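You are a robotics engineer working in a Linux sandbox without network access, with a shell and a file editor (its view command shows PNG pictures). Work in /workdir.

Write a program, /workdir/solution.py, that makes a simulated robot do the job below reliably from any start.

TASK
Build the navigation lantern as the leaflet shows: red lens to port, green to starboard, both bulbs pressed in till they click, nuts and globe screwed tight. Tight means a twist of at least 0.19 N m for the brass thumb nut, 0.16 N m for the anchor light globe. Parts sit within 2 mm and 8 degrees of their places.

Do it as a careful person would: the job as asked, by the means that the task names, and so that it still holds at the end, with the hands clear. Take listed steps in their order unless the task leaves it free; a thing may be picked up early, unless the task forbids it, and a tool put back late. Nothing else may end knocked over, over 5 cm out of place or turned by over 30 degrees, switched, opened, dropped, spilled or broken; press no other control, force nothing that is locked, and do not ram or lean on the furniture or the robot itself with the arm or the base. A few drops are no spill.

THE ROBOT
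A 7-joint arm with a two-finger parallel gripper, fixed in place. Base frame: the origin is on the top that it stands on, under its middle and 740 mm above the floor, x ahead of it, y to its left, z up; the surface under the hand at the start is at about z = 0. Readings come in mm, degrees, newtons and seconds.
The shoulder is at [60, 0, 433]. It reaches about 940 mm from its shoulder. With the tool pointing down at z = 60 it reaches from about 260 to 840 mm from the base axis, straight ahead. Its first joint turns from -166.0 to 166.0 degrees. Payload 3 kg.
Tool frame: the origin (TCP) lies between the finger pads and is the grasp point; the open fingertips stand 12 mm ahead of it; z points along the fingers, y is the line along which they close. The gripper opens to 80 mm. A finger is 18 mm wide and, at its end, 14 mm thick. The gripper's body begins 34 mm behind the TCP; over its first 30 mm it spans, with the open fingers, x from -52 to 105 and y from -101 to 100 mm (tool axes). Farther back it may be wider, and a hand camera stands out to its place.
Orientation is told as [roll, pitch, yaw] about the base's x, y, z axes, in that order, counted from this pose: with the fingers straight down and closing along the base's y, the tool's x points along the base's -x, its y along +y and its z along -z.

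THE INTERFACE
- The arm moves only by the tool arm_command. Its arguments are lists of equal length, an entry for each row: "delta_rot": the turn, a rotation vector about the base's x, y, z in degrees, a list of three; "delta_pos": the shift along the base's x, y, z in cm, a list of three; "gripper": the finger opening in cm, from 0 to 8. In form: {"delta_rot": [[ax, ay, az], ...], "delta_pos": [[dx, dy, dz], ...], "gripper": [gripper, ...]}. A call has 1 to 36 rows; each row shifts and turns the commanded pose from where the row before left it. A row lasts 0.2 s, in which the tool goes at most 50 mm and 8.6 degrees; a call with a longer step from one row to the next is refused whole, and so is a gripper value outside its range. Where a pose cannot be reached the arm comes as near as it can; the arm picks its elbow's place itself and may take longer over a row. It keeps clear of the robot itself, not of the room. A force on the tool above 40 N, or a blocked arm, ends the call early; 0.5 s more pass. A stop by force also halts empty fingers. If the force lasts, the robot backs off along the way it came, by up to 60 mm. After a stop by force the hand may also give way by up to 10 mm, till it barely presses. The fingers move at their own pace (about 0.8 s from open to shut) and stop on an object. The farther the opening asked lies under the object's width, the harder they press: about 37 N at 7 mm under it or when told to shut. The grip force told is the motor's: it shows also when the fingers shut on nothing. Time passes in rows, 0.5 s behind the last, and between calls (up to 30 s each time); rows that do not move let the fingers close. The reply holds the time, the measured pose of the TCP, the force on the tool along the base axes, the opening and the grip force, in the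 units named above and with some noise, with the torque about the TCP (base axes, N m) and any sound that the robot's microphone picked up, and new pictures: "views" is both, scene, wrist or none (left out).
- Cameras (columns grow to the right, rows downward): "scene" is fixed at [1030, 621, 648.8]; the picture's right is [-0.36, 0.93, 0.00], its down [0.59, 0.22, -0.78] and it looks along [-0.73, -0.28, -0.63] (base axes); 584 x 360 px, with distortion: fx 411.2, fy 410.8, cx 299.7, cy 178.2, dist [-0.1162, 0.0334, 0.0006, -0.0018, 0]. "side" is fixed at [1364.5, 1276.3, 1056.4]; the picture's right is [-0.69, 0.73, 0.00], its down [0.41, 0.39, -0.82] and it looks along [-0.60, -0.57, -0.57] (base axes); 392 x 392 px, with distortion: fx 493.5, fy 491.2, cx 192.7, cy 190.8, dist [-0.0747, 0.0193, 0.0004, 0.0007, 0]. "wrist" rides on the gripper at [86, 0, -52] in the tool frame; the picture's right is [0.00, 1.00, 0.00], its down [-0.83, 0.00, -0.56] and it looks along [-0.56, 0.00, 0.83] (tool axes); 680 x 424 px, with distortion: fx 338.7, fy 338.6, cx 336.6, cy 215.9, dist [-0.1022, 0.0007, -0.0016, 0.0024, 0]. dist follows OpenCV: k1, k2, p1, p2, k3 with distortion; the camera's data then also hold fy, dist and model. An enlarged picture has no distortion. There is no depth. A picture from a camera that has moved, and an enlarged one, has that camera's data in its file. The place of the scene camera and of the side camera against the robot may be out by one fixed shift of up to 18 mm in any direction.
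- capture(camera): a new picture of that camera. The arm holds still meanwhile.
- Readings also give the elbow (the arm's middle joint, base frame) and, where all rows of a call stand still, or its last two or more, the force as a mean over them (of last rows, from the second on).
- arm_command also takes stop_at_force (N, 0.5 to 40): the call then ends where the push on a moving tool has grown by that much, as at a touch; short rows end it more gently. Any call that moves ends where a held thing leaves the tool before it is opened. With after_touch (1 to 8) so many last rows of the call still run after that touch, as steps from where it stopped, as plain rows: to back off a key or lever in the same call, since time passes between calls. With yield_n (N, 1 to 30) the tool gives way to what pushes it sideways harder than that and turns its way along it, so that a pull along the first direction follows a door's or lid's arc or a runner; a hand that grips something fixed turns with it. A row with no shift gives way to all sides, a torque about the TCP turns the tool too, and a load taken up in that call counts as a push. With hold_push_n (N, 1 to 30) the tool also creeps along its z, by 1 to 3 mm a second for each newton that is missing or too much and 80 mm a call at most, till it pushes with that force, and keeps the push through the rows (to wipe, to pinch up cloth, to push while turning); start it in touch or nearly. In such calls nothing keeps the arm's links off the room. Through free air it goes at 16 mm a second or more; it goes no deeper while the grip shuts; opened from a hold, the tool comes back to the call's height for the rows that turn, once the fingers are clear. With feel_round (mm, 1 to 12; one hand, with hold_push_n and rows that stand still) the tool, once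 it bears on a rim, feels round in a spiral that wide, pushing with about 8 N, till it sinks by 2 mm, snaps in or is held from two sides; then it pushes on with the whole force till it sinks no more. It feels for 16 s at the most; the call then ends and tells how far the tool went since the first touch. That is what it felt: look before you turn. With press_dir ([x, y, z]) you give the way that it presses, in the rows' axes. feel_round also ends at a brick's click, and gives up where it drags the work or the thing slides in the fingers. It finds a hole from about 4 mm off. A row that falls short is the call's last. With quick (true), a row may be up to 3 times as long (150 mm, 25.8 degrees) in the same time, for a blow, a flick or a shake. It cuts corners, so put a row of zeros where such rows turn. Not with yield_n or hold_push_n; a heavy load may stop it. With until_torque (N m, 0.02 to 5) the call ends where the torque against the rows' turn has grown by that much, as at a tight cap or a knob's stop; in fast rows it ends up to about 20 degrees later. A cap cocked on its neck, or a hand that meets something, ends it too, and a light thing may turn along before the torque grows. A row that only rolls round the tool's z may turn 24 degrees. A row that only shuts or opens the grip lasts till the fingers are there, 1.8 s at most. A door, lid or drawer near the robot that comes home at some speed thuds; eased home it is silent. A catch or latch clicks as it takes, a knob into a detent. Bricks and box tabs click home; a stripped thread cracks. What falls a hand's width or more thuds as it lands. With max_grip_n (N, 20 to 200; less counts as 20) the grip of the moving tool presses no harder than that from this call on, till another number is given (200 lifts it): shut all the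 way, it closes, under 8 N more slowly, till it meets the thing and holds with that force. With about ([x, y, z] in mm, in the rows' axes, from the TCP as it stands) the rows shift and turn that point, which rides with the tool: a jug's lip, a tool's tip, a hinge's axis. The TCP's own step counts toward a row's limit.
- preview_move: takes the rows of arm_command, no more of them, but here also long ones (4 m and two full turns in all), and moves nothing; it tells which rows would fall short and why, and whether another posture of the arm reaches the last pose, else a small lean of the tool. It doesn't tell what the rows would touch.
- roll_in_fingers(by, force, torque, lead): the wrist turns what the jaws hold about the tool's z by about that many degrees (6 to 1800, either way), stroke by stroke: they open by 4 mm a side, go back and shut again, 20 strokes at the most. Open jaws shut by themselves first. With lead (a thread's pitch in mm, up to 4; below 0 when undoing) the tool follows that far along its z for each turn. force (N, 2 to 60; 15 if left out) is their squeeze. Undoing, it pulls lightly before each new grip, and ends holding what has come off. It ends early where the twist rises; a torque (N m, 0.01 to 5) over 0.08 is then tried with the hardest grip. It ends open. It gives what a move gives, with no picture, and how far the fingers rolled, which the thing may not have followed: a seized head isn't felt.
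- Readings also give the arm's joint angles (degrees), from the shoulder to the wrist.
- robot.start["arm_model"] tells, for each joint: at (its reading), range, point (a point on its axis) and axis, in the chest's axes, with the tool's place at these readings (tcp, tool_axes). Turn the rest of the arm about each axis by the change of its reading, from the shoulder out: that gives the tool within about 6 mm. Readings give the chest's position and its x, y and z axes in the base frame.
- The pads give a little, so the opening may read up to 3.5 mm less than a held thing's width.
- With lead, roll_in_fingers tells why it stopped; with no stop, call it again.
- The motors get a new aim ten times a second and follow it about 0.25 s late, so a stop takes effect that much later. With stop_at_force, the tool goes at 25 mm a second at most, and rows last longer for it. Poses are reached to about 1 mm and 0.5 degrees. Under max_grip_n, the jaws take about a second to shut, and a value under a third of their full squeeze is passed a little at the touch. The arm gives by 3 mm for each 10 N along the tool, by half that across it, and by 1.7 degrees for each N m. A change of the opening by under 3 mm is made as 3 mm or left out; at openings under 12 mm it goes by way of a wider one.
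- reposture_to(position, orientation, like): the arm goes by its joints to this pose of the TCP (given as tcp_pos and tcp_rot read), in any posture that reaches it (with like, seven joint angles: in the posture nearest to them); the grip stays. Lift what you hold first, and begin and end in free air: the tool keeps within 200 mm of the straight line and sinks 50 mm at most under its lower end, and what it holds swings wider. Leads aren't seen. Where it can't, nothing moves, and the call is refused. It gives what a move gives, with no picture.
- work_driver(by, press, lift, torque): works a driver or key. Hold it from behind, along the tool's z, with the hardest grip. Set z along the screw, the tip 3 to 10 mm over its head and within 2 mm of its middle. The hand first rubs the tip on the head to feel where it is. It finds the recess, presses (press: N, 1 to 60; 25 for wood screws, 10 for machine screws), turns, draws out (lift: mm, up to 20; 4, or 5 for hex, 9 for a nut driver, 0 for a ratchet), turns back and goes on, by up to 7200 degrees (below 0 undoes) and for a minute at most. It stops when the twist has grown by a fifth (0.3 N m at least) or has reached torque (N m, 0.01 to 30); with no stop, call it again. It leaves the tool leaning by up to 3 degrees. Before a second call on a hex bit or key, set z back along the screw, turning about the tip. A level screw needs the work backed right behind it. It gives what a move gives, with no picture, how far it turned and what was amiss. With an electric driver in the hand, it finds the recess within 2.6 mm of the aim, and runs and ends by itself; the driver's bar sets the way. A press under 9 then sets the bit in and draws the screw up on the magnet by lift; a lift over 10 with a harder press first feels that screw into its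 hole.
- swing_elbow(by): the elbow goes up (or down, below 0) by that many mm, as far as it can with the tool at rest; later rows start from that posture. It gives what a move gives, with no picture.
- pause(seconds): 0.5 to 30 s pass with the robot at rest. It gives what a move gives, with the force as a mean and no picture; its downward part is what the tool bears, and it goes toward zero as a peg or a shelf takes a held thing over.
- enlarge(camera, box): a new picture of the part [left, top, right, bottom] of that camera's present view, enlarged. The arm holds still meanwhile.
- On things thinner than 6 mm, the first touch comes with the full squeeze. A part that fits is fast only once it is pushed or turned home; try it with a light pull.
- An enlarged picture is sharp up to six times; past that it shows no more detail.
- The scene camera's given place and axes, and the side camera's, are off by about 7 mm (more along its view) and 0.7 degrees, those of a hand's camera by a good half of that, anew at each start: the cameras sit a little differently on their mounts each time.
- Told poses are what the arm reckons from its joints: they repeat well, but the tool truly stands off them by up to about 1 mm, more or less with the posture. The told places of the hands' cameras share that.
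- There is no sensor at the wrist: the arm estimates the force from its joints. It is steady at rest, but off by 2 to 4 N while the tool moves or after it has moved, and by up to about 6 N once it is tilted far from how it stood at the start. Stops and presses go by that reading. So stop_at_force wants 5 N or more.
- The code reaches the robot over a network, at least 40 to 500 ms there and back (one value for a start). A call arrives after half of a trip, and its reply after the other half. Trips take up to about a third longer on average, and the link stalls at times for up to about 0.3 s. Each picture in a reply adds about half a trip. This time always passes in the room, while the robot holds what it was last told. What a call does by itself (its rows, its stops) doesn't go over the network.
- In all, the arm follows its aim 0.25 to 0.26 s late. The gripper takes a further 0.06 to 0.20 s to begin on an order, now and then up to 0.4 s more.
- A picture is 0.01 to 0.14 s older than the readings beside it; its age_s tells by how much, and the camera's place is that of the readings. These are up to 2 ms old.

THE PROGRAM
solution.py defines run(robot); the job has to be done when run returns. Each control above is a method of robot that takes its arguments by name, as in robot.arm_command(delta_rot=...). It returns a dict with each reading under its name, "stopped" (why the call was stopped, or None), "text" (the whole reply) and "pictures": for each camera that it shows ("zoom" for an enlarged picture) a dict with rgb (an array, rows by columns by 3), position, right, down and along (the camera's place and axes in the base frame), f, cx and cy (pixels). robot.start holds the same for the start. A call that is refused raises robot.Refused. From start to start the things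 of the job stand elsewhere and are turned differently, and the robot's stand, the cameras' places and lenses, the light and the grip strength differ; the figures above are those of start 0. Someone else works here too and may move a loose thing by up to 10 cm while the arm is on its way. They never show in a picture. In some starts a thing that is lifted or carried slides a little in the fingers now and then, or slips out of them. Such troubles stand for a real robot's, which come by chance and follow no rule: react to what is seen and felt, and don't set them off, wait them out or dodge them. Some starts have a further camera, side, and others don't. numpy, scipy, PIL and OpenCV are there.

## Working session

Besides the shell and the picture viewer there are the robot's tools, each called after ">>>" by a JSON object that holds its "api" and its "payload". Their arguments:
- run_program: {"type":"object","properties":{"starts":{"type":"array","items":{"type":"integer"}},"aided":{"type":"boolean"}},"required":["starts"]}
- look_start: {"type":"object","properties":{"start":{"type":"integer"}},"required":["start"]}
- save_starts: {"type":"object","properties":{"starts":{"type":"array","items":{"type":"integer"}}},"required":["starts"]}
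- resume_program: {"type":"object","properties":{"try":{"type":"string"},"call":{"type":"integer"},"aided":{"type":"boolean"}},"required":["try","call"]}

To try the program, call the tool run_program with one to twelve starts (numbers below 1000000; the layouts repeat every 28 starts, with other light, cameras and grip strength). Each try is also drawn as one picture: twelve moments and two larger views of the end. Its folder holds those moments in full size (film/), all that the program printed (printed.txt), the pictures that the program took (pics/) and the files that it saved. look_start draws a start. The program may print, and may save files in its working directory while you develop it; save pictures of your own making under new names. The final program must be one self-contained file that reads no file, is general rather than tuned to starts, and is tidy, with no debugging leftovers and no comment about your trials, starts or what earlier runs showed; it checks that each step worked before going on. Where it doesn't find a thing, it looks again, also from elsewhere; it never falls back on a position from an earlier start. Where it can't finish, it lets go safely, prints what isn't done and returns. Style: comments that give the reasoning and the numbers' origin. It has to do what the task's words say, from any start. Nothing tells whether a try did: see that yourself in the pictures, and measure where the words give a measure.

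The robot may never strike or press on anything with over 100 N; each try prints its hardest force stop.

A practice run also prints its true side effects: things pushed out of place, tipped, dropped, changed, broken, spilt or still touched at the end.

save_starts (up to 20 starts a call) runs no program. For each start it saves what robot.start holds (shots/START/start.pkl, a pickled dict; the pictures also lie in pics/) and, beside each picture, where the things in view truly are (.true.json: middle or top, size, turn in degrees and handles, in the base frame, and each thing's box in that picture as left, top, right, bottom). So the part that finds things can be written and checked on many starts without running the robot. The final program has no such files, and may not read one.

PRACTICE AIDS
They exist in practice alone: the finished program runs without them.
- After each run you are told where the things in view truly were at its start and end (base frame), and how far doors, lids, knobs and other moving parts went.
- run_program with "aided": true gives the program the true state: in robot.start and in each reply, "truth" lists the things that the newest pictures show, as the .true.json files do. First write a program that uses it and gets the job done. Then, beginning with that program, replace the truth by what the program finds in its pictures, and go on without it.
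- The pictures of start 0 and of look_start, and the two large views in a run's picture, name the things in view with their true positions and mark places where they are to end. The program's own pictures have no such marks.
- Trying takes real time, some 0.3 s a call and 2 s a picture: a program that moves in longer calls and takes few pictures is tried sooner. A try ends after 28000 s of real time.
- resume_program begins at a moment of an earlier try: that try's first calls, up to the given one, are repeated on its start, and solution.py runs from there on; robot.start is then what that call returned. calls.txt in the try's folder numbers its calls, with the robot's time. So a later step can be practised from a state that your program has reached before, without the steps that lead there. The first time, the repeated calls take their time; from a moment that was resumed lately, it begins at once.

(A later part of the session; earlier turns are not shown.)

```bash
cd /workdir && cat src/10_geom.py src/20_fit.py
```

```text
import copy
import itertools
from collections import namedtuple

import cv2
import numpy as np
from scipy.spatial.transform import Rotation

# ---------------------------------------------------------------------------------------------
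# Poses (4 x 4, millimetres) and shapes
# ---------------------------------------------------------------------------------------------

X, Y, Z = np.eye(3)
FINGERS_DOWN = np.diag([-1.0, 1.0, -1.0])


def unit(v):
    v = np.asarray(v, float)
    return v / np.maximum(np.linalg.norm(v, axis=-1, keepdims=True), 1e-12)


def turn(axis, degrees=1.0):
    return Rotation.from_rotvec(np.radians(np.asarray(axis, float) * degrees)).as_matrix()


def rotvec(R):
    return np.degrees(Rotation.from_matrix(R[:3, :3]).as_rotvec())


def pose(p=(0, 0, 0), R=None):
    T = np.eye(4)
    T[:3, 3] = p
    if R is not None:
        T[:3, :3] = R
    return T


def inv(T):
    return pose(-T[:3, :3].T @ T[:3, 3], T[:3, :3].T)


def carry(T, points):
    return np.asarray(points, float) @ T[:3, :3].T + T[:3, 3]


def shifted(T, by):
    return pose(T[:3, 3] + by, T[:3, :3])


def twist(v):
    """A small motion: three shifts in mm, then three turns in degrees."""
    return pose(v[:3], turn(v[3:]))


def untwist(T):
    return np.r_[T[:3, 3], rotvec(T)]


def angle(a, b):
    return np.degrees(np.arccos(np.clip(np.dot(unit(a), unit(b)), -1, 1)))


def heading(v):
    return np.degrees(np.arctan2(v[1], v[0]))


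def wrap(degrees):
    return (degrees + 180) % 360 - 180


def prism(outline, z0, z1):
    """The faces of an upright prism on a convex, anticlockwise outline."""
    low = [(x, y, z0) for x, y in outline]
    high = [(x, y, z1) for x, y in outline]
    sides = [[low[i - 1], low[i], high[i], high[i - 1]] for i in range(len(low))]
    return [np.array(f, float) for f in sides + [high, low[::-1]]]


def block(x0, x1, y0, y1, z0, z1):
    return prism([(x0, y0), (x1, y0), (x1, y1), (x0, y1)], z0, z1)


def lathe(profile, span=360.0, n=32):
    """The faces made by turning a closed, anticlockwise (radius, height) profile about z."""
    a = np.radians(np.linspace(-span / 2, span / 2, n + 1))
    rings = [np.c_[r * np.cos(a), r * np.sin(a), np.full(n + 1, z)] for r, z in profile]
    faces = []
    for k in range(len(profile)):
        u, v = rings[k - 1], rings[k]
        if profile[k - 1][0] == 0 and profile[k][0] == 0:
            continue
        if profile[k - 1][0] == 0:
            faces.append(v[:0:-1])
        elif profile[k][0] == 0:
            faces.append(u[:-1])
        else:
            faces += [np.array([u[i], u[i + 1], v[i + 1], v[i]]) for i in range(n)]
    if span < 360:
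        faces += [np.array([r[0] for r in rings]), np.array([r[-1] for r in rings[::-1]])]
    return faces


def moved(faces, T):
    return [carry(T, f) for f in faces]


class Shape:
    """A solid of convex faces, with the edges that a camera could see of it."""

    def __init__(self, faces):
        self.faces = faces
        self.normals = unit([np.cross(f, np.roll(f, -1, 0)).sum(0) for f in faces])
        self.triangles = np.array([f[[0, i, i + 1]] for f in faces for i in range(1, len(f) - 1)])
        self.corners = np.unique(np.round(np.vstack(faces), 4), axis=0)
        self.middle = (self.corners.min(0) + self.corners.max(0)) / 2
        self.radius = np.linalg.norm(self.corners - self.middle, axis=1).max()
        waiting, edges = {}, []
        for k, f in enumerate(faces):
            keys = [tuple(np.round(p, 3) + 0.0) for p in f]
            for i in range(len(f)):
                other = waiting.pop((keys[i], keys[i - 1]), None)
                if other is None:
                    waiting[keys[i - 1], keys[i]] = k
                else:
                    edges.append((f[i - 1], f[i], self.normals[k], self.normals[other]))
        self.start, self.end, self.left, self.right = np.array(edges).transpose(1, 0, 2)
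        self.crease = (self.left * self.right).sum(1) < np.cos(np.radians(40))

    def surface(self, step):
        """Points about step apart on the faces, corners and edges among them."""
        rings = []
        for f in self.faces:
            middle, run = f.mean(0), np.roll(f, -1, 0) - f
            inward = np.linalg.norm(np.cross(unit(run), f - middle), axis=1).min()
            outline = np.vstack([np.linspace(p, p + d, int(np.linalg.norm(d) / step) + 2)
                                 for p, d in zip(f, run)])
            rings += [middle + s * (outline - middle) for s in np.arange(1, 0, -step / inward)]
        points = np.vstack([self.corners] + rings)
        first = np.unique(np.round(points / step * 1.5), axis=0, return_index=True)[1]
        return points[first].astype(np.float32)


# ---------------------------------------------------------------------------------------------
# Fitting shapes to the edges in pictures
# ---------------------------------------------------------------------------------------------

class View:
    """A picture, and the pose of the camera that took it."""

    def __init__(self, picture, tool=None, width=80.0):
        self.rgb = np.ascontiguousarray(picture["rgb"][..., :3])
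        self.size = np.array(self.rgb.shape[1::-1])
        self.f = np.array([picture["f"], picture.get("fy", picture["f"])])
        self.centre = np.array([picture["cx"], picture["cy"]])
        self.dist = np.array(picture.get("dist", np.zeros(5)), float)
        axes = np.c_[picture["right"], picture["down"], picture["along"]]
        self.told = pose(picture["position"], Rotation.from_matrix(axes).as_matrix())
        self.camera = self.told
        self.tool, self.width = tool, width
        self.smooth = cv2.GaussianBlur(self.rgb.astype(np.float32), (0, 0), 0.7)

    def pixels(self, q):
        """Where points in the camera's frame fall in the picture (OpenCV's lens model)."""
        x, y = (q[..., i] / np.maximum(q[..., 2], 1.0) for i in (0, 1))
        if self.dist.any():
            k1, k2, p1, p2, k3 = self.dist[:5]
            r2 = np.minimum(x * x + y * y, 2.5)
            k = 1 + r2 * (k1 + r2 * (k2 + r2 * k3))
            x, y = (x * k + 2 * p1 * x * y + p2 * (r2 + 2 * x * x),
                    y * k + 2 * p2 * x * y + p1 * (r2 + 2 * y * y))
        return np.stack([x, y], -1) * self.f + self.centre

    def project(self, points):
        return self.pixels(carry(inv(self.camera), points))

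    def within(self, uv, border=0.0):
        return ((uv >= border) & (uv <= self.size - 1 - border)).all(-1)

    def rays(self, uv):
        K = np.array([[self.f[0], 0, self.centre[0]], [0, self.f[1], self.centre[1]], [0, 0, 1]])
        xy = cv2.undistortPoints(np.asarray(uv, float).reshape(-1, 1, 2), K, self.dist)[:, 0]
        return np.c_[xy, np.ones(len(xy))] @ self.camera[:3, :3].T

    def on_level(self, uv, z):
        """The points at height z that these pixels show."""
        d, eye = self.rays(uv), self.camera[:3, 3]
        return eye + d * ((z - eye[2]) / np.minimum(d[:, 2], -1e-3))[:, None]

    def sample(self, uv, image=None):
        uv = np.asarray(uv, np.float32)
        return cv2.remap(self.smooth if image is None else image, uv[..., 0], uv[..., 1],
                         cv2.INTER_LINEAR, borderMode=cv2.BORDER_REPLICATE)

    def mask(self, shape, T):
        """The pixels that a shape at pose T covers."""
        out = np.zeros(self.rgb.shape[:2], np.uint8)
        q = carry(inv(self.camera) @ T, shape.triangles)
        q = q[(q[..., 2] > 10).all(1)]
        for corners in np.round(np.clip(self.pixels(q), -4e3, 4e3) * 8).astype(np.int32):
            cv2.fillConvexPoly(out, corners, 1, shift=3)
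        return out


def covered(points, triangles, gap=0.6):
    """Which points (camera frame) have a triangle more than gap mm in front of them."""
    a, b, c = triangles.transpose(1, 0, 2)
    n = np.cross(b - a, c - a)
    level = (n * a).sum(1)
    a, b, c, n, level = (v[level < 0] for v in (a, b, c, n, level))
    d = unit(points)
    hit = (d @ np.cross(a, b).T <= 0) & (d @ np.cross(b, c).T <= 0) & (d @ np.cross(c, a).T <= 0)
    reach = level / np.minimum(d @ n.T, -1e-9)
    return (hit & (reach < np.linalg.norm(points, axis=1)[:, None] - gap)).any(1)


def visible_edges(view, shape, T, blockers=(), count=260):
    """Points along the edges in sight of a shape at pose T in the camera's frame.

    Gives them in the shape's frame, with the edge's direction and whether it is the outline.
    """
    eye = inv(T)[:3, 3]
    left = ((eye - shape.start) * shape.left).sum(1) > 0
    right = ((eye - shape.start) * shape.right).sum(1) > 0
    rim = left != right
    k = np.flatnonzero(rim | (left & right & shape.crease))
    start, run = shape.start[k], shape.end[k] - shape.start[k]
    length = np.linalg.norm(np.cross(run, unit(start - eye)), axis=1)
    ends = np.cumsum(length)
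    at = (np.arange(2 * count) + 0.5) / (2 * count) * ends[-1]
    j = np.searchsorted(ends, at)
    points = start[j] + run[j] * (1 - (ends[j] - at) / length[j])[:, None]
    along = unit(run[j]) * np.where(left[k[j]], 1, -1)[:, None]
    q = carry(T, points)
    keep = view.within(view.pixels(q), 4) & (q[:, 2] > 20)
    own = carry(T, shape.triangles)
    keep[keep] = ~covered(q[keep], own)
    for other, U in blockers:
        keep[keep] = ~covered(q[keep], carry(U, other.triangles), 0.0)
    points, along, q, rim = points[keep], along[keep], q[keep], rim[k[j]][keep]
    outward = unit(np.cross(q, along @ T[:3, :3].T))
    rim[rim] = ~covered((q + 0.3 * outward)[rim], own, -1e4)
    return points, along, rim


def edge_candidates(view, uv, normal, reach, keep=4):
    """The strongest colour steps within reach pixels across an edge: offsets and strengths."""
    s = np.arange(-np.ceil(reach) - 2, np.ceil(reach) + 2.1, 0.5)
    line = uv[:, None] + s[None, :, None] * normal[:, None]
    side = 1.5 * normal[:, None, ::-1] * (1, -1)
    colour = (view.sample(line - side) + view.sample(line) + view.sample(line + side)) / 3
    colour = np.sqrt(colour + 12.0) * 22
    step = np.linalg.norm(colour[:, 4:] - colour[:, :-4], axis=2)
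    before, here, after = step[:, :-2], step[:, 1:-1], step[:, 2:]
    peak = np.where((here > before) & (here >= after) & view.within(line[:, 3:-3], 1), here, 0)
    offset = s[3:-3] + 0.25 * (before - after) / np.minimum(before - 2 * here + after, -1e-6)
    best = np.argsort(-peak, axis=1)[:, :keep]
    return np.take_along_axis(offset, best, 1), np.take_along_axis(peak, best, 1)


class Sighting:
    """One shape in one view; place(x) is its pose in the camera's frame for the unknowns x."""

    def __init__(self, view, shape, place, blockers=(), inner=0.4, count=260):
        self.view, self.shape, self.place = view, shape, place
        self.blockers, self.inner, self.count = blockers, inner, count
        self.support = self.seen = 0.0

    def match(self, x, reach):
        view, T = self.view, self.place(x)
        self.points, along, self.rim = visible_edges(view, self.shape, T, self.blockers, self.count)
        if self.inner == 0:
            self.points, along, self.rim = (v[self.rim] for v in (self.points, along, self.rim))
        self.seen = len(self.points)
        if self.seen:
            self.uv = view.pixels(carry(T, self.points))
            ahead = view.pixels(carry(T, self.points + 0.05 * along)) - self.uv
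            self.normal = unit(ahead)[:, ::-1] * (-1, 1)
            self.scale = view.f[0] / np.median(carry(T, self.points)[:, 2])
            self.offsets, steps = edge_candidates(view, self.uv, self.normal,
                                                  max(3.0, reach * self.scale))
            # Soft shadows and grain give steps under about 5; a real edge gives 15 and more.
            self.worth = steps ** 3 / (steps ** 3 + 11.0 ** 3) * (0.7 + 0.3 * np.tanh(steps / 60))

    def moved_by(self, x):
        return ((self.view.pixels(carry(self.place(x), self.points)) - self.uv) * self.normal).sum(1)

    def equations(self, x, blur):
        """Weighted rows that pull each edge point toward the steps near it."""
        here = self.moved_by(x)
        sigma = max(0.8, blur * self.scale)
        miss = self.offsets - here[:, None]
        weight = self.worth * np.exp(-0.5 * (miss / sigma) ** 2)
        best = weight.argmax(1)[:, None]
        miss, weight = (np.take_along_axis(v, best, 1)[:, 0] for v in (miss, weight))
        near = np.abs(self.offsets - here[:, None]) < max(1.5, 0.45 * self.scale)
        backed = (self.worth * near).max(1) > 0.3
        self.support = backed[self.rim].mean() if self.rim.any() else backed.mean()
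        # Neighbouring points err together, so a whole outline counts as about 60 readings.
        weight = weight * np.where(self.rim, 1.0, self.inner) * 60 / self.count
        J = np.array([self.moved_by(x + 0.01 * e) - here for e in np.eye(len(x))]).T / 0.01
        w = np.sqrt(weight) / max(0.4, 0.5 * sigma)
        return J * w[:, None], miss * w


def settle(sightings, spread, reach=3.0, x=None, prior=None):
    """Finds the unknowns x that lay the shapes' edges on those of the pictures.

    spread is how far each unknown may be from zero, reach how far (mm) the edges may be off at
    first. The search narrows step by step. prior(x) gives further misses, in standard deviations.
    """
    spread = np.asarray(spread, float)
    x = np.zeros(len(spread)) if x is None else np.array(x, float)
    blur = reach / 2
    while True:
        for s in sightings:
            s.match(x, 2.5 * blur)
        for _ in range(3):
            rows = [s.equations(x, blur) for s in sightings if s.seen]
            rows.append((np.diag(1 / spread), -x / spread))
            if prior is not None:
                here = prior(x)
                J = np.array([prior(x + 0.01 * e) - here for e in np.eye(len(x))]).T / 0.01
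                rows.append((J, -here))
            J, miss = np.vstack([r[0] for r in rows]), np.concatenate([r[1] for r in rows])
            x = x + np.linalg.lstsq(J, miss, rcond=None)[0]
        if blur < 0.16:
            return x
        blur *= 0.6
```

```bash
cd /workdir && cat src/30_shapes.py src/35_kinds.py src/38_see.py
```

```text
# ---------------------------------------------------------------------------------------------
# The kit. Sizes are measured from enlarged pictures. A part's origin lies at its bottom, on its
# axis. The foot's frame has x to the bow, y to port and its origin on the table.
# ---------------------------------------------------------------------------------------------

BOARD_TOP, PLATE_TOP, FLOOR, RIM, SOCKET_TOP = 9, 21, 45, 53, 58
DECK_SEAT, DECK_TOP, STUD_TOP = 91, 96, 107
BOARD = (-190.0, 140.0, -420.0, 420.0)
SECTOR = 112.5  # the side lights' arc: screens and studs stand at this bearing from the bow
STUDS = [pose(R=turn(Z, a)) @ pose([57, 0, 0]) for a in (0, SECTOR, -SECTOR)]
SLOTS = [pose(R=turn(Z, a)) @ pose([31.75, 0, FLOOR]) for a in (0, SECTOR, -SECTOR)]


def bulb_shape(base, body, length):
    return Shape(lathe([(0, 0), (base - 1.2, 0), (base, 1.2), (base, 14), (body, 14),
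                        (body, length - 2), (body - 2, length), (0, length)], n=24))


def lens_shape(span):
    return Shape(lathe([(39.2, 0), (40, 1), (40, 45), (36, 45), (36, 1), (36.8, 0)], span, 16))


def deck_shape():
    faces = lathe([(0, 0), (48, 0), (48, 4), (20, 4), (20, 18), (16.4, 18), (16.4, 4), (9.2, 4),
                   (9.2, 16.3), (5.6, 16.3), (5.6, 4), (0, 4)], n=40)
    for stud in STUDS:
        faces += moved(lathe([(7.9, 0), (7.9, 4.8), (3.5, 4.8), (3.5, 0)], n=16), stud)
    return Shape(faces)


def foot_shape():
    faces = lathe([(0, 41), (48, 41), (48, FLOOR), (44, FLOOR), (44, RIM), (40.5, RIM),
                   (40.5, FLOOR), (35.5, FLOOR), (35.5, RIM), (32, RIM), (32, FLOOR), (0, FLOOR)])
    return Shape(faces + moved(SCREEN.faces, SLOTS[0]))


SCREEN = Shape(block(-13.5, 10.3, -2.5, 2.5, 0, 46) + block(10.3, 13.5, -2.5, 2.5, 0, 7.6)
               + block(10.3, 13.5, -7.9, 7.9, 7.6, 46))
NUT = Shape(lathe([(7, 0), (7, 5), (12.3, 5), (12.3, 15), (3.3, 15), (3.3, 0)], n=24))
GLOBE = Shape(lathe([(0, 0), (26.3, 0), (26.3, 14.5), (25, 14.5), (25, 47), (26.4, 47),
                     (26.4, 51), (0, 51)]))
DECK = deck_shape()
PLATE = Shape(block(-85, 85, -100, 100, PLATE_TOP - 0.1, PLATE_TOP))
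LABELS = Shape(block(-61, -41, 54.5, 96.5, PLATE_TOP, PLATE_TOP + 0.01)
               + block(-61, -41, -96.5, -54.5, PLATE_TOP, PLATE_TOP + 0.01))
FOOT = foot_shape()
SOCKET = Shape(lathe([(11.5, FLOOR), (11.5, SOCKET_TOP), (7.7, SOCKET_TOP), (7.7, FLOOR)], n=24))
POSTS = Shape([f for stud in STUDS for f in
               moved(lathe([(0, FLOOR), (3, FLOOR), (3, STUD_TOP), (0, STUD_TOP)], n=12), stud)])


def fingers(width):
    """The two fingers in the tool's frame, a little oversize, for what they hide."""
    faces = []
    for side in (pose(), pose(R=turn(Z, 180))):
        y = width / 2
        section = [(y, 13), (y, -40), (y + 28, -40), (y + 28, -24), (y + 15, -4), (y + 15, 13)]
        faces += moved(prism(section, -10.5, 10.5), side @ pose(R=np.c_[Y, Z, X]))
    return Shape(faces)


# The leaflet leans back at 60 degrees. Its origin is under its lower edge.
LEAFLET_TOP, LEAFLET_LEAN = 265, 0.575
LEAFLET = Shape(moved(prism([(0.7, 3), (0.8, 3), (151.4, LEAFLET_TOP), (151.3, LEAFLET_TOP)],
                            -210.5, 210.5), pose(R=turn(X, 90))))


def leaflet_room(wider):
    """The leaflet and the room under it, as steps."""
    return Shape([face for z in range(0, LEAFLET_TOP, 5) for face in
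                  block(z * LEAFLET_LEAN - 2, 195, -211 - wider, 211 + wider, 0, z + 5)])
class Kind:
    """A kind of part: its shape, the ways it can rest and the ways the fingers can take it.

    pinches are (grasp point, closing direction, width, cost). The hand may come from any side of
    the closing direction; lean is its angle from straight above the upright part. Only grasps
    that lean by most_lean or less can put the part in its place.
    """

    def __init__(self, name, colour, shape, rests, pinches, most_lean, turned=False):
        self.name, self.colour, self.shape, self.turned = name, colour, shape, turned
        self.rests = [np.eye(3)] + rests
        found = []
        for point, closing, width, cost in pinches:
            for y in (unit(closing), -unit(closing)):
                level = abs(y[2]) < 0.5
                z = -Z if level else X
                for lean in range(-180, 180, 10):
                    found.append((pose(point, turn(y, lean) @ np.c_[np.cross(y, z), y, z]), width,
                                  cost, level and abs(lean) <= most_lean))
        self.grasps, self.widths, self.costs, self.final = map(np.array, zip(*found))
        self.cloud = shape.surface(2.5)

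    def bite(self, G, width):
        """How far inside the pads the part is touched, for tool poses G in the part's frame.

        It is below zero where a finger's shank or the palm would meet the part first.
        """
        G = G.astype(np.float32)
        x, y, z = ((self.cloud - G[:, None, :3, 3]) @ G[:, :3, :3]).transpose(2, 0, 1)
        inside, half = np.minimum(9 - abs(x), 12 - abs(z)), width[:, None] / 2
        depth = np.minimum(*(np.where(side * y > half - 1, inside, -1).max(1) for side in (1, -1)))
        fouled = (abs(x) < 9) & (z < 12) & (abs(y) > half + 1.6) | (abs(x) < 20) & (z < -31)
        return np.where(fouled.any(1), -1, depth)

    def resting(self, rest, x, y, level, yaw):
        """The pose of such a part in one of its rests, with its middle over x, y."""
        R = turn(Z, yaw) @ self.rests[rest]
        middle = R @ self.shape.middle
        return pose([x - middle[0], y - middle[1], level - (self.shape.corners @ R[2]).min()], R)

    def levelled(self, T):
        """The same pose; a round part that lies is taken to lie with its y level."""
        if self.turned and abs(T[2, 2]) < 0.9:
            return T @ pose(R=turn(Z, heading(-T[2, :3])))
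        return T

    def rest_of(self, T):
        return int(np.argmax([self.levelled(T)[2, :3] @ R[2] for R in self.rests]))


def round_pinches(heights, width):
    return [([0, 0, z], turn(Z, a) @ Y, width, 0.5 * k)
            for k, z in enumerate(heights) for a in range(0, 180, 15)]


def bulb_kind(name, colour, base, body, length):
    pinches = round_pinches([length - 9], 2 * body) + [([0, 0, length / 2], Z, length, 2)]
    return Kind(name, colour, bulb_shape(base, body, length), [ON_SIDE, ON_HEAD], pinches, 0, True)


def lens_kind(name, colour, span):
    # By the wall, with the whole finger on it, or by the two ends.
    pinches = [(turn(Z, a) @ [38, 0, 36], turn(Z, a) @ X, 4.5, abs(a) / 15)
               for a in range(-40, 41, 10) if abs(a) < span / 2 - 15]
    end = turn(Z, span / 2) @ [40, 0, 0]
    pinches += [([end[0], 0, z], Y, 2 * end[1], 2) for z in (32, 22)] + [([38, 0, 22.5], Z, 45, 2)]
    return Kind(name, colour, lens_shape(span), [turn(Y, -90), ON_SIDE, ON_HEAD], pinches, 20)


ON_SIDE, ON_HEAD = turn(Y, 90), turn(Y, 180)
LARGE_BULB = bulb_kind("large bulb", "white", 7.5, 12, 40)
SMALL_BULB = bulb_kind("small bulb", "blue", 5.5, 9.2, 38)
RED_LENS = lens_kind("red lens", "red", 93.3)
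GREEN_LENS = lens_kind("green lens", "green", 93.3)
STERN_LENS = lens_kind("stern lens", "white", 115.9)
# A fallen screen is propped up by its flange: 5.4 mm over 24 mm is 13 degrees.
LIGHT_SCREEN = Kind("screen", "black", SCREEN,
                    [turn(X, 90) @ turn(Z, 13), turn(X, -90) @ turn(Z, -13), ON_SIDE, ON_HEAD],
                    [([-2.5, 0, 37], Y, 5, 0), ([0, 0, 35], X, 27, 1.5), ([0, 0, 23], X, 27, 2)], 20)
LANTERN_DECK = Kind("deck", "black", DECK, [], round_pinches([18], 40), 0)
THUMB_NUT = Kind("nut", "brass", NUT, [ON_SIDE, ON_HEAD], round_pinches([15, 10], 24.6), 0, True)
ANCHOR_GLOBE = Kind("globe", "black", GLOBE, [ON_SIDE, ON_HEAD], round_pinches([45, 30], 52), 0, True)
# ---------------------------------------------------------------------------------------------
# Finding things by their colours
# ---------------------------------------------------------------------------------------------

def ramp(v, zero, one):
    return np.clip((v - zero) / (one - zero), 0, 1)


def find_foot(view):
    """The likeliest pose of the foot in a view, and how well it fits: 1 is perfect.

    Seen from above it is a black disc on a white plate with a red and a green label, on khaki.
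    """
    red, green, blue = np.log(view.smooth + 4).transpose(2, 0, 1)
    warm, cool = red - green, blue - green
    khaki = ramp(abs(warm - 0.08), 0.13, 0.07) * ramp(abs(cool + 0.22), 0.13, 0.07)
    white = ramp(abs(warm), 0.15, 0.08) * ramp(abs(cool), 0.16, 0.1) * ramp(green, 4.6, 5.0)
    ticks = np.arange(-900, 900, 5.0)
    grid = np.stack(np.meshgrid(ticks, ticks), -1)

    def from_above(picture, z):
        q = carry(inv(view.camera), np.dstack([grid, np.full(grid.shape[:2], z)]))
        uv = view.pixels(q)
        return np.float32(view.sample(uv, picture) * (view.within(uv) & (q[..., 2] > 50)))

    maps = [from_above(white, PLATE_TOP), from_above(khaki, BOARD_TOP),
            from_above(ramp(green, 4.6, 4.2), RIM),
            from_above(ramp(warm, 0.25, 0.45) * ramp(cool, -0.35, -0.2), PLATE_TOP),
            from_above(ramp(warm, -0.1, -0.25) * ramp(cool, 0.05, -0.05), PLATE_TOP)]
    near = grid[150:211, 150:211]
    best = (0, None)
    for yaw in range(0, 360, 6):
        x, y = (near @ turn(Z, yaw)[:2, :2]).transpose(2, 0, 1)
        r, out = np.hypot(x, y), np.maximum(abs(x) - 85, abs(y) - 100)
        port, starboard = ((abs(x + 51) < 10) & (abs(y - side) < 21) for side in (75, -75))
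        areas = [(out < 0) & (r > 60) & ~port & ~starboard, (out > 5) & (out < 30), r < 45,
                 port, starboard]
        score = np.mean([cv2.filter2D(m, -1, np.float32(a / a.sum())) for m, a in zip(maps, areas)], 0)
        if score.max() > best[0]:
            best = (score.max(), pose([*grid.reshape(-1, 2)[score.argmax()], 0], turn(Z, yaw)))
    return best
```

```bash
cd /workdir && cat src/40_arm.py src/50_plan.py
```

```text
# ---------------------------------------------------------------------------------------------
# The arm
# ---------------------------------------------------------------------------------------------

class Trouble(Exception):
    """A step did not work; the message says what was seen or felt."""


def told_pose(reading):
    R = Rotation.from_euler("xyz", reading["tcp_rot"], degrees=True).as_matrix()
    return pose(reading["tcp_pos"], R @ FINGERS_DOWN)


class Chain:
    """The arm's joints, for many postures at once."""

    def __init__(self, start):
        model = start["arm_model"]
        chest = pose(start["chest position"], np.transpose(start["chest axes"]))
        self.at = np.array(model["at"])
        self.low, self.high = np.transpose(model["range"])
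        self.points = carry(chest, model["point"])
        self.axes = unit(np.array(model["axis"]) @ chest[:3, :3].T)
        self.tool = chest @ pose(model["tcp"], Rotation.from_matrix(
            np.transpose(model["tool_axes"])).as_matrix())
        self.cross = np.array([np.cross(np.eye(3), a) for a in self.axes])

    def forward(self, q):
        """For postures q: a point on each joint's axis, the axes, and the tool's pose."""
        a = np.radians(q - self.at)[..., None, None]
        turns = np.eye(3) + np.sin(a) * self.cross + (1 - np.cos(a)) * (self.cross @ self.cross)
        R, t = np.tile(np.eye(3), (len(q), 1, 1)), np.zeros((len(q), 3))
        points, axes = [], []
        for j in range(7):
            points.append(R @ self.points[j] + t)
            axes.append(R @ self.axes[j])
            R = R @ turns[:, j]
            t = points[-1] - R @ self.points[j]
        T = np.tile(np.eye(4), (len(q), 1, 1))
        T[:, :3, :3], T[:, :3, 3] = R, t
        return np.stack(points, 1), np.stack(axes, 1), T @ self.tool

    def solve(self, T, seed=None):
        """Elbow-up postures for tool poses T, and the degrees left to the nearest joint limit.

        The third joint stays at zero, so a pose has one posture and its path can be foreseen.
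        """
        T = np.reshape(T, (-1, 4, 4))
        if seed is None:
            wrist = T[:, :3, 3] - 200 * T[:, :3, 2] - self.points[0]
            q = np.tile([0.0, 15, 0, 125, 0, 45, 0], (len(T), 1))
            q[:, 0] = heading(wrist.T)
            down = Rotation.from_matrix(T[:, :3, :3] @ FINGERS_DOWN).as_quat()
            q[:, 6] = q[:, 0] - 2 * np.degrees(np.arctan2(down[:, 2], down[:, 3]))
        else:
            q = np.array(np.broadcast_to(seed, (len(T), 7)))
        free, busy = [0, 1, 3, 4, 5, 6], np.arange(len(T))
        for _ in range(25):
            points, axes, now = self.forward(q[busy])
            off = Rotation.from_matrix(T[busy, :3, :3] @ now[:, :3, :3].transpose(0, 2, 1))
            # A radian counts as 300 mm, about the distance from the wrist to the fingers.
            miss = np.c_[T[busy, :3, 3] - now[:, :3, 3], 300 * off.as_rotvec()]
            far = np.linalg.norm(miss, axis=1) > 0.3
            J = np.concatenate([np.cross(axes, now[:, None, :3, 3] - points), 300 * axes], 2)
            busy, J, miss = busy[far], J[far][:, free], miss[far]
            if not len(busy):
                break
            step = np.linalg.solve(J @ J.transpose(0, 2, 1) + 60 * np.eye(6), J @ miss[..., None])
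            step = np.degrees(step[..., 0])
            q[np.ix_(busy, free)] += step / np.maximum(1, np.abs(step).max(1) / 25)[:, None]
        middle = (self.low + self.high) / 2
        q = middle + wrap(q - middle)
        # The elbow loses its leverage when nearly straight, and a forearm rolled far over would
        # flip the wrist on the way there.
        low = np.maximum(self.low, [-180, -90, -180, 35, -115, -30, -360])
        high = np.minimum(self.high, [180, 90, 180, 180, 115, 180, 360])
        room = np.minimum(q - low, high - q).min(1)
        room[busy] = -99
        return q, room


class Arm:
    """The robot's controls, in poses. Rows add to the commanded pose, so that is kept as aim."""

    def __init__(self, robot):
        self.robot = robot
        self.chain = Chain(robot.start)
        self.note(robot.start)
        self.aim, self.opening = self.tool, self.width

    def note(self, reply):
        self.reply, self.heard = reply, reply.get("heard", "")
        self.short = reply.get("out of reach, approached as far as the arm can")
        self.stopped = reply["stopped"] or self.short
        self.tool, self.joints = told_pose(reply), np.array(reply["joint angles"])
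        self.width, self.force = reply["width"], np.array(reply["wrist_force"])
        self.torque = np.array(reply["wrist_torque"])
        return reply

    def jump(self, T, q, splits=3):
        """Goes by the joints to pose T in posture q; a way that is refused is taken in halves."""
        angles = Rotation.from_matrix(T[:3, :3] @ FINGERS_DOWN).as_euler("xyz", degrees=True)
        try:
            self.note(self.robot.reposture_to(position=T[:3, 3].tolist(),
                                              orientation=angles.tolist(), like=q.tolist()))
        except self.robot.Refused as refusal:
            if not splits:
                raise Trouble(f"the arm can't go there: {refusal}")
            half = (self.joints + q) / 2
            return (self.jump(self.chain.forward(half[None])[2][0], half, splits - 1)
                    and self.jump(T, q, splits - 1))
        self.aim = self.tool if self.stopped else T
        return not self.stopped

    def rows(self, poses):
        """The arguments that take the aim through these poses."""
        steps = list(zip([self.aim] + poses[:-1], poses))
        return dict(delta_pos=[((b - a)[:3, 3] / 10).tolist() for a, b in steps],
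                    delta_rot=[rotvec(b[:3, :3] @ a[:3, :3].T).tolist() for a, b in steps],
                    gripper=[self.opening / 10] * len(poses))

    def follow(self, poses, **options):
        for k in range(0, len(poses), 36):
            self.note(self.robot.arm_command(**self.rows(poses[k:k + 36]), **options))
            if self.stopped or "hold_push_n" in options:
                self.aim = self.tool
                return not self.stopped
            self.aim = poses[k:k + 36][-1]
        return True

    def between(self, A, B, step):
        shift, swing = (B - A)[:3, 3], rotvec(B[:3, :3] @ A[:3, :3].T)
        n = int(max(np.linalg.norm(shift) / step, np.linalg.norm(swing) / 8)) + 1
        return [pose(A[:3, 3] + shift * k / n, turn(swing, k / n) @ A[:3, :3])
                for k in range(1, n + 1)]

    def line(self, T, step=25.0, **options):
        """Goes straight to T, by step mm a row at most."""
        return self.follow(self.between(self.aim, T, step), **options)

    def along(self, poses):
        """Goes from the first of these close poses to the last, by every second one."""
        poses = poses[:-1:2] + poses[-1:]
        return self.follow([T for leg in zip(poses, poses[1:]) for T in self.between(*leg, 35)])

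    def grip(self, opening, **options):
        self.opening = float(np.clip(opening, 0, 80))
        return self.follow([self.aim], **options)

    def rest(self, rows=3):
        """Stands still, for a force reading that is a mean."""
        return self.follow([self.aim] * rows)
# ---------------------------------------------------------------------------------------------
# Room for the hand
# ---------------------------------------------------------------------------------------------

def shell(x0, x1, y0, y1, z0, z1, step):
    """Points on a box's faces, at most step apart."""
    ticks = [np.linspace(a, b, int(np.ceil((b - a) / step)) + 1)
             for a, b in ((x0, x1), (y0, y1), (z0, z1))]
    grid = np.stack(np.meshgrid(*ticks), -1).reshape(-1, 3)
    return grid[(np.isclose(grid, [x0, y0, z0]) | np.isclose(grid, [x1, y1, z1])).any(1)]


# The hand in the tool's frame, from its data sheet and from pictures of it. A finger is given
# from its pad outward.
FINGER = np.vstack([shell(-9, 9, 0, 14, -6, 12, 4.7), shell(-9, 9, 0, 20, -16, -11, 5),
                    shell(-10, 10, 0, 26, -33, -21, 5.3)])
BODY = np.vstack([shell(-19, 19, -101, 101, -58, -34, 12), shell(-26, 26, -101, 101, -106, -70, 13),
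                  shell(-52, -29, -16, 16, -81, -45, 12), shell(74, 98, -13, 13, -66, -50, 12),
                  shell(85, 109, -13, 13, -82, -64, 12), shell(30, 82, -6, 6, -90, -78, 12),
                  Shape(lathe([(45, -155), (45, -107), (44, -107), (44, -155)], n=20)).surface(16)])
LINK_RADIUS = 60.0  # the wrist's and the forearm's
# The robot's own mounting plate and base, with the 8 mm more that it keeps from them by itself.
STAND = block(-200, 153, -133, 213, 0, 108) + moved(lathe([(0, 0), (100, 0), (100, 300), (0, 300)]),
                                                    pose([30, 0, 0]))


class Ground:
    """The height of what stands on the table, on a millimetre grid round the foot.

    All is taken as solid down to the table, so the way straight up is always free.
    """

    CORNER, SIZE = np.array([-520, -720]), (1440, 1000)

    def __init__(self, foot, solids):
        self.to_grid = shifted(inv(foot), -np.r_[self.CORNER, 0])
        self.bare = np.zeros(self.SIZE, np.float32)
        for triangles in solids:
            self.draw(triangles)
        self.layers = {}

    def draw(self, triangles):
        q = carry(self.to_grid, triangles)
        low = np.clip(q[..., :2].min((0, 1)) - 1, 0, self.SIZE[::-1]).astype(int)
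        high = np.clip(q[..., :2].max((0, 1)) + 2, 0, self.SIZE[::-1]).astype(int)
        patch = self.bare[low[1]:high[1], low[0]:high[0]]
        if patch.size:
            new, tops = np.zeros_like(patch), triangles[..., 2].max(1)
            corners = np.round((q[..., :2] - low) * 8).astype(np.int32)
            for k in np.argsort(tops):
                cv2.fillConvexPoly(new, corners[k], float(tops[k]), shift=3)
            np.maximum(patch, new, out=patch)

    def with_more(self, triangles):
        other = copy.copy(self)
        other.bare, other.layers = self.bare.copy(), {}
        other.draw(triangles)
        return other

    def height(self, points, margin):
        """The highest thing within margin mm of each point, measured level."""
        cell = max(1, margin // 6)
        if margin not in self.layers:
            coarse = cv2.dilate(self.bare, np.ones((cell, cell)), anchor=(0, 0))[::cell, ::cell]
            disc = cv2.getStructuringElement(cv2.MORPH_ELLIPSE, (2 * (margin // cell) + 1,) * 2)
            self.layers[margin] = cv2.dilate(coarse, disc)
        layer, A = self.layers[margin], self.to_grid.astype(points.dtype)
        u, v = (((points @ A[i, :3] + A[i, 3] + 0.5) / cell).astype(np.int32) for i in (0, 1))
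        return layer[v.clip(0, layer.shape[0] - 1), u.clip(0, layer.shape[1] - 1)]

    def gap(self, T, points, margin):
        """For tool poses T, the least height of these points of the tool over the ground."""
        T = T.astype(np.float32)
        p = points.astype(np.float32) @ T[:, :3, :3].transpose(0, 2, 1) + T[:, None, :3, 3]
        return (p[..., 2] - self.height(p, margin)).min(1)

    def finger_gap(self, T, opening, margin):
        half = np.broadcast_to(opening, len(T))[:, None] / 2 * T[:, :3, 1]
        gaps = []
        for side in (1, -1):
            U = T.copy()
            U[:, :3, 3] += side * half
            gaps.append(self.gap(U, FINGER * (1, side, 1), margin))
        return np.minimum(*gaps)

    def link_gap(self, chain, q):
        """The same for the links, as balls from behind the hand to half way up the forearm."""
        points, _, T = chain.forward(q)
        balls = [T[:, :3, 3] - 195 * T[:, :3, 2]]
        balls += [points[:, 4] + s * (points[:, 3] - points[:, 4]) for s in (0, 0.2, 0.4, 0.6)]
        p = np.stack(balls, 1)
        return np.min([p[..., 2] - self.height(p, int(r * LINK_RADIUS)) - h * LINK_RADIUS
                       for r, h in ((0.5, 1.0), (0.8, 0.87), (1.0, 0.6))], 0).min(1)


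HOVER = 55.0  # the hand comes straight down from this high: clear of the tallest loose part


def raised(T, by):
    T = np.array(T)
    T[..., 2, 3] += by
    return T


def tilt_cost(T):
    tilt = np.degrees(np.arccos(np.clip(-T[..., 2, 2], -1, 1)))
    return np.where(tilt < 72, tilt / 30 + (tilt / 40) ** 2, np.inf)


def rate(chain, ground, T, opening):
    """A cost for each tool pose, infinite where it is out of reach or touches; and its posture."""
    cost, q = np.full(len(T), np.inf), np.zeros((len(T), 7))
    opening = np.broadcast_to(opening, len(T))
    k = np.flatnonzero(tilt_cost(T) < np.inf)
    k = k[ground.gap(T[k], BODY[::9], 7) > 3]
    k = k[ground.finger_gap(T[k], opening[k], 2) > 0.9]
    k = k[ground.gap(T[k], BODY, 7) > 3]
    if len(k):
        q[k], room = chain.solve(T[k])
        room = np.minimum(room, chain.solve(raised(T[k], HOVER), q[k])[1] + 1)
        good = (room > 2) & (ground.link_gap(chain, q[k]) > 3)
        k, room = k[good], room[good]
        cost[k] = (np.maximum(0, 12 - room) / 4 + (ground.finger_gap(T[k], opening[k], 4) < 0.9)
                   + (ground.gap(T[k], BODY, 14) < 8) + tilt_cost(T[k]))
    return cost, q


def way_is_free(chain, ground, q0, q1, opening, load):
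    """Whether the hand, and the points of a load in it, pass well clear from posture q0 to q1."""
    q = np.linspace(q0, q1, int(np.abs(q1 - q0).max() / 1.5) + 3)
    T = chain.forward(q)[2]
    gaps = [ground.finger_gap(T, opening, 14), ground.gap(T, BODY, 14), ground.link_gap(chain, q)]
    if load is not None:
        gaps.append(ground.gap(T, load, 14))
    return np.min(gaps) > 10


def column(chain, T, q):
    """The poses straight above T, 15 mm apart, as high as the arm reaches; and their postures.

    Where the elbow can't fold or stretch enough, the hand leans by as little as will do.
    """
    across = unit(np.cross(Z, T[:3, 3] - chain.points[0]))
    turns = [turn(across, lean) @ T[:3, :3] for lean in (0, 5, -5, 10, -10, 15, -15, 20, -20)]
    poses = np.array([[pose(T[:3, 3] + rise * Z, R) for R in turns] for rise in range(15, 460, 15)])
    postures, room = chain.solve(poses, q * (1, 1, 0, 1, 1, 1, 1))
    good = room.reshape(len(poses), -1) > 2
    level = np.arange(np.argmin(np.r_[good.any(1), False]))
    lean = good.argmax(1)[level]
    return [T, *poses[level, lean]], [q, *postures.reshape(len(poses), -1, 7)[level, lean]]


def find_way(chain, ground, ends, postures, opening, load):
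    """The lowest free way between two poses: straight up, across by the joints, straight down.

    Gives the poses on the way up, the posture in which to arrive, and the poses on the way down.
    """
    (up, leave), (down, arrive) = (column(chain, T, q) for T, q in zip(ends, postures))
    for i, j in sorted(itertools.product(range(len(up)), range(len(down))), key=sum):
        step = up[i][2, 3] - down[j][2, 3]
        if abs(step) < 8 or (i == 0 or j == len(down) - 1) and step > 0 or (
                j == 0 or i == len(up) - 1) and step < 0:
            if way_is_free(chain, ground, leave[i], arrive[j], opening, load):
                return up[:i + 1], arrive[j], down[j::-1]
    raise Trouble("no free way to the next pose")


# ---------------------------------------------------------------------------------------------
# Choosing a grasp
# ---------------------------------------------------------------------------------------------

# grasp is the tool's pose in the part's frame and target the part's pose at the end. A carry that
# is not final only sets the part down where, or how, it can be taken better.
Carry = namedtuple("Carry", "cost grasp width bite pick_q target put_q final")


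def opening_for(width, gap=6.0):
    return np.clip(width + 2 * gap, 12, 80)


def release_for(width):
    return opening_for(width, 4.0)


def list_picks(chain, ground, kind, T):
    """The grasps that are possible on a part at T, as carries without a target, best first."""
    crowded = ground.with_more(carry(T, kind.shape.triangles))
    k = np.flatnonzero(tilt_cost(T @ kind.grasps) < np.inf)
    tools = T @ kind.grasps[k]
    # On a low part the hand stays up by as much as its fingertips need.
    lift = np.maximum(0, 1.2 - crowded.finger_gap(tools, opening_for(kind.widths[k]), 2))
    tools[:, 2, 3] += lift
    k, tools, lift = (v[lift < 15] for v in (k, tools, lift))
    cost, q = rate(chain, crowded, tools, opening_for(kind.widths[k]))
    k, tools, lift, cost, q = (v[cost < np.inf] for v in (k, tools, lift, cost, q))
    grasps, widths = inv(T) @ tools, kind.widths[k]
    bite = kind.bite(grasps, widths)
    cost += kind.costs[k] + lift / 4 + np.maximum(0, 6 - bite) / 2
    good = (bite > 1.2) & (ground.finger_gap(tools, widths, 1) > 0.5)
    return [Carry(cost[i], grasps[i], widths[i], bite[i], q[i], None, None,
                  kind.final[k[i]] and lift[i] < 3) for i in np.argsort(cost) if good[i]]


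def list_puts(chain, ground, picks, targets_for):
    """The carries that take one of these picks to one of its targets, best first."""
    found, best = [], np.inf
    for pick in picks:
        if pick.cost > best:
            continue
        targets, extra = targets_for(pick)
        cost, q = rate(chain, ground, targets @ pick.grasp, release_for(pick.width))
        cost += pick.cost + extra + np.abs(q - pick.pick_q).max(1) / 200
        found += [pick._replace(cost=cost[i], target=targets[i], put_q=q[i])
                  for i in np.flatnonzero(cost < np.inf)]
        best = min(best, cost.min())
    return sorted(found, key=lambda c: c.cost)


def varied(carries, count):
    """The first few carries whose targets differ clearly from each other."""
    kept = []
    for c in carries:
        gaps = (untwist(inv(c.target) @ k.target) for k in kept)
        if all(np.linalg.norm(g[:3]) > 90 or np.linalg.norm(g[3:]) > 50 for g in gaps):
            kept.append(c)
            yield c
        if len(kept) == count:
            return


def free_spots(chain, ground, foot, near):
    """Clear places on the board within easy reach, and a cost for each."""
    x, y = np.meshgrid(np.arange(BOARD[0] + 40, BOARD[1] - 39, 10),
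                       np.arange(BOARD[2] + 40, BOARD[3] - 39, 10))
    p = carry(foot, np.c_[x.ravel(), y.ravel(), np.full(x.size, BOARD_TOP)])
    level = foot[2, 3] + BOARD_TOP + 1
    reach = np.linalg.norm((p - chain.points[0])[:, :2], axis=1)
    p = p[(ground.height(p, 42) < level) & (reach > 320) & (reach < 730)]
    cost = (np.linalg.norm(p - near, axis=1) / 300 + (ground.height(p, 60) > level)
            + (ground.height(p, 130) > 90))
    keep = []
    for i in np.argsort(cost):
        if not keep or np.linalg.norm(p[keep] - p[i], axis=1).min() > 35:
            keep.append(i)
    return p[keep], cost[keep]


def set_downs(chain, ground, kind, picks, rest, spots, spot_cost):
    """The carries that leave the part on a free spot, resting in the given way."""
    yaws = range(0, 360, 20)
    targets = np.array([kind.resting(rest, *p, yaw) for p in spots for yaw in yaws])

    def targets_for(pick):
        # A round part lies on any side: take the one that faces away from the hand.
        roll = -heading(pick.grasp[:3, 2]) if kind.turned and rest else 0
        return targets @ pose(R=turn(Z, roll)), np.repeat(spot_cost, len(yaws))

    least = [p.cost + tilt_cost(targets_for(p)[0][0] @ p.grasp) for p in picks]
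    usable = [picks[i]._replace(final=False) for i in np.argsort(least) if least[i] < np.inf]
    return list_puts(chain, ground, usable[:12], targets_for)


def choose_carry(chain, ground, foot, kind, T, seats, allowed=lambda pick: True, stops=3):
    """The next carry on the way from pose T to one of the seats, with that many stops at most."""
    picks = [p for p in list_picks(chain, ground, kind, T) if allowed(p)]
    if kind.rest_of(T) == 0:
        direct = list_puts(chain, ground, [p for p in picks if p.final], lambda pick: (seats, 0))
        if direct:
            return direct[0]
    if not stops:
        return None
    spots, spot_cost = free_spots(chain, ground, foot, carry(T, kind.shape.middle))
    # Upright at once if it can be done; else onto a side first, where it can be stood up.
    sides = [r for r, R in enumerate(kind.rests) if abs(R[2, 2]) < 0.5]
    for left in range(stops if len(spots) else 0):
        for rest in sides if left else [0]:
            for option in varied(set_downs(chain, ground, kind, picks, rest, spots, spot_cost), 6):
                if choose_carry(chain, ground, foot, kind, option.target, seats, stops=left):
                    return option
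    return None
```

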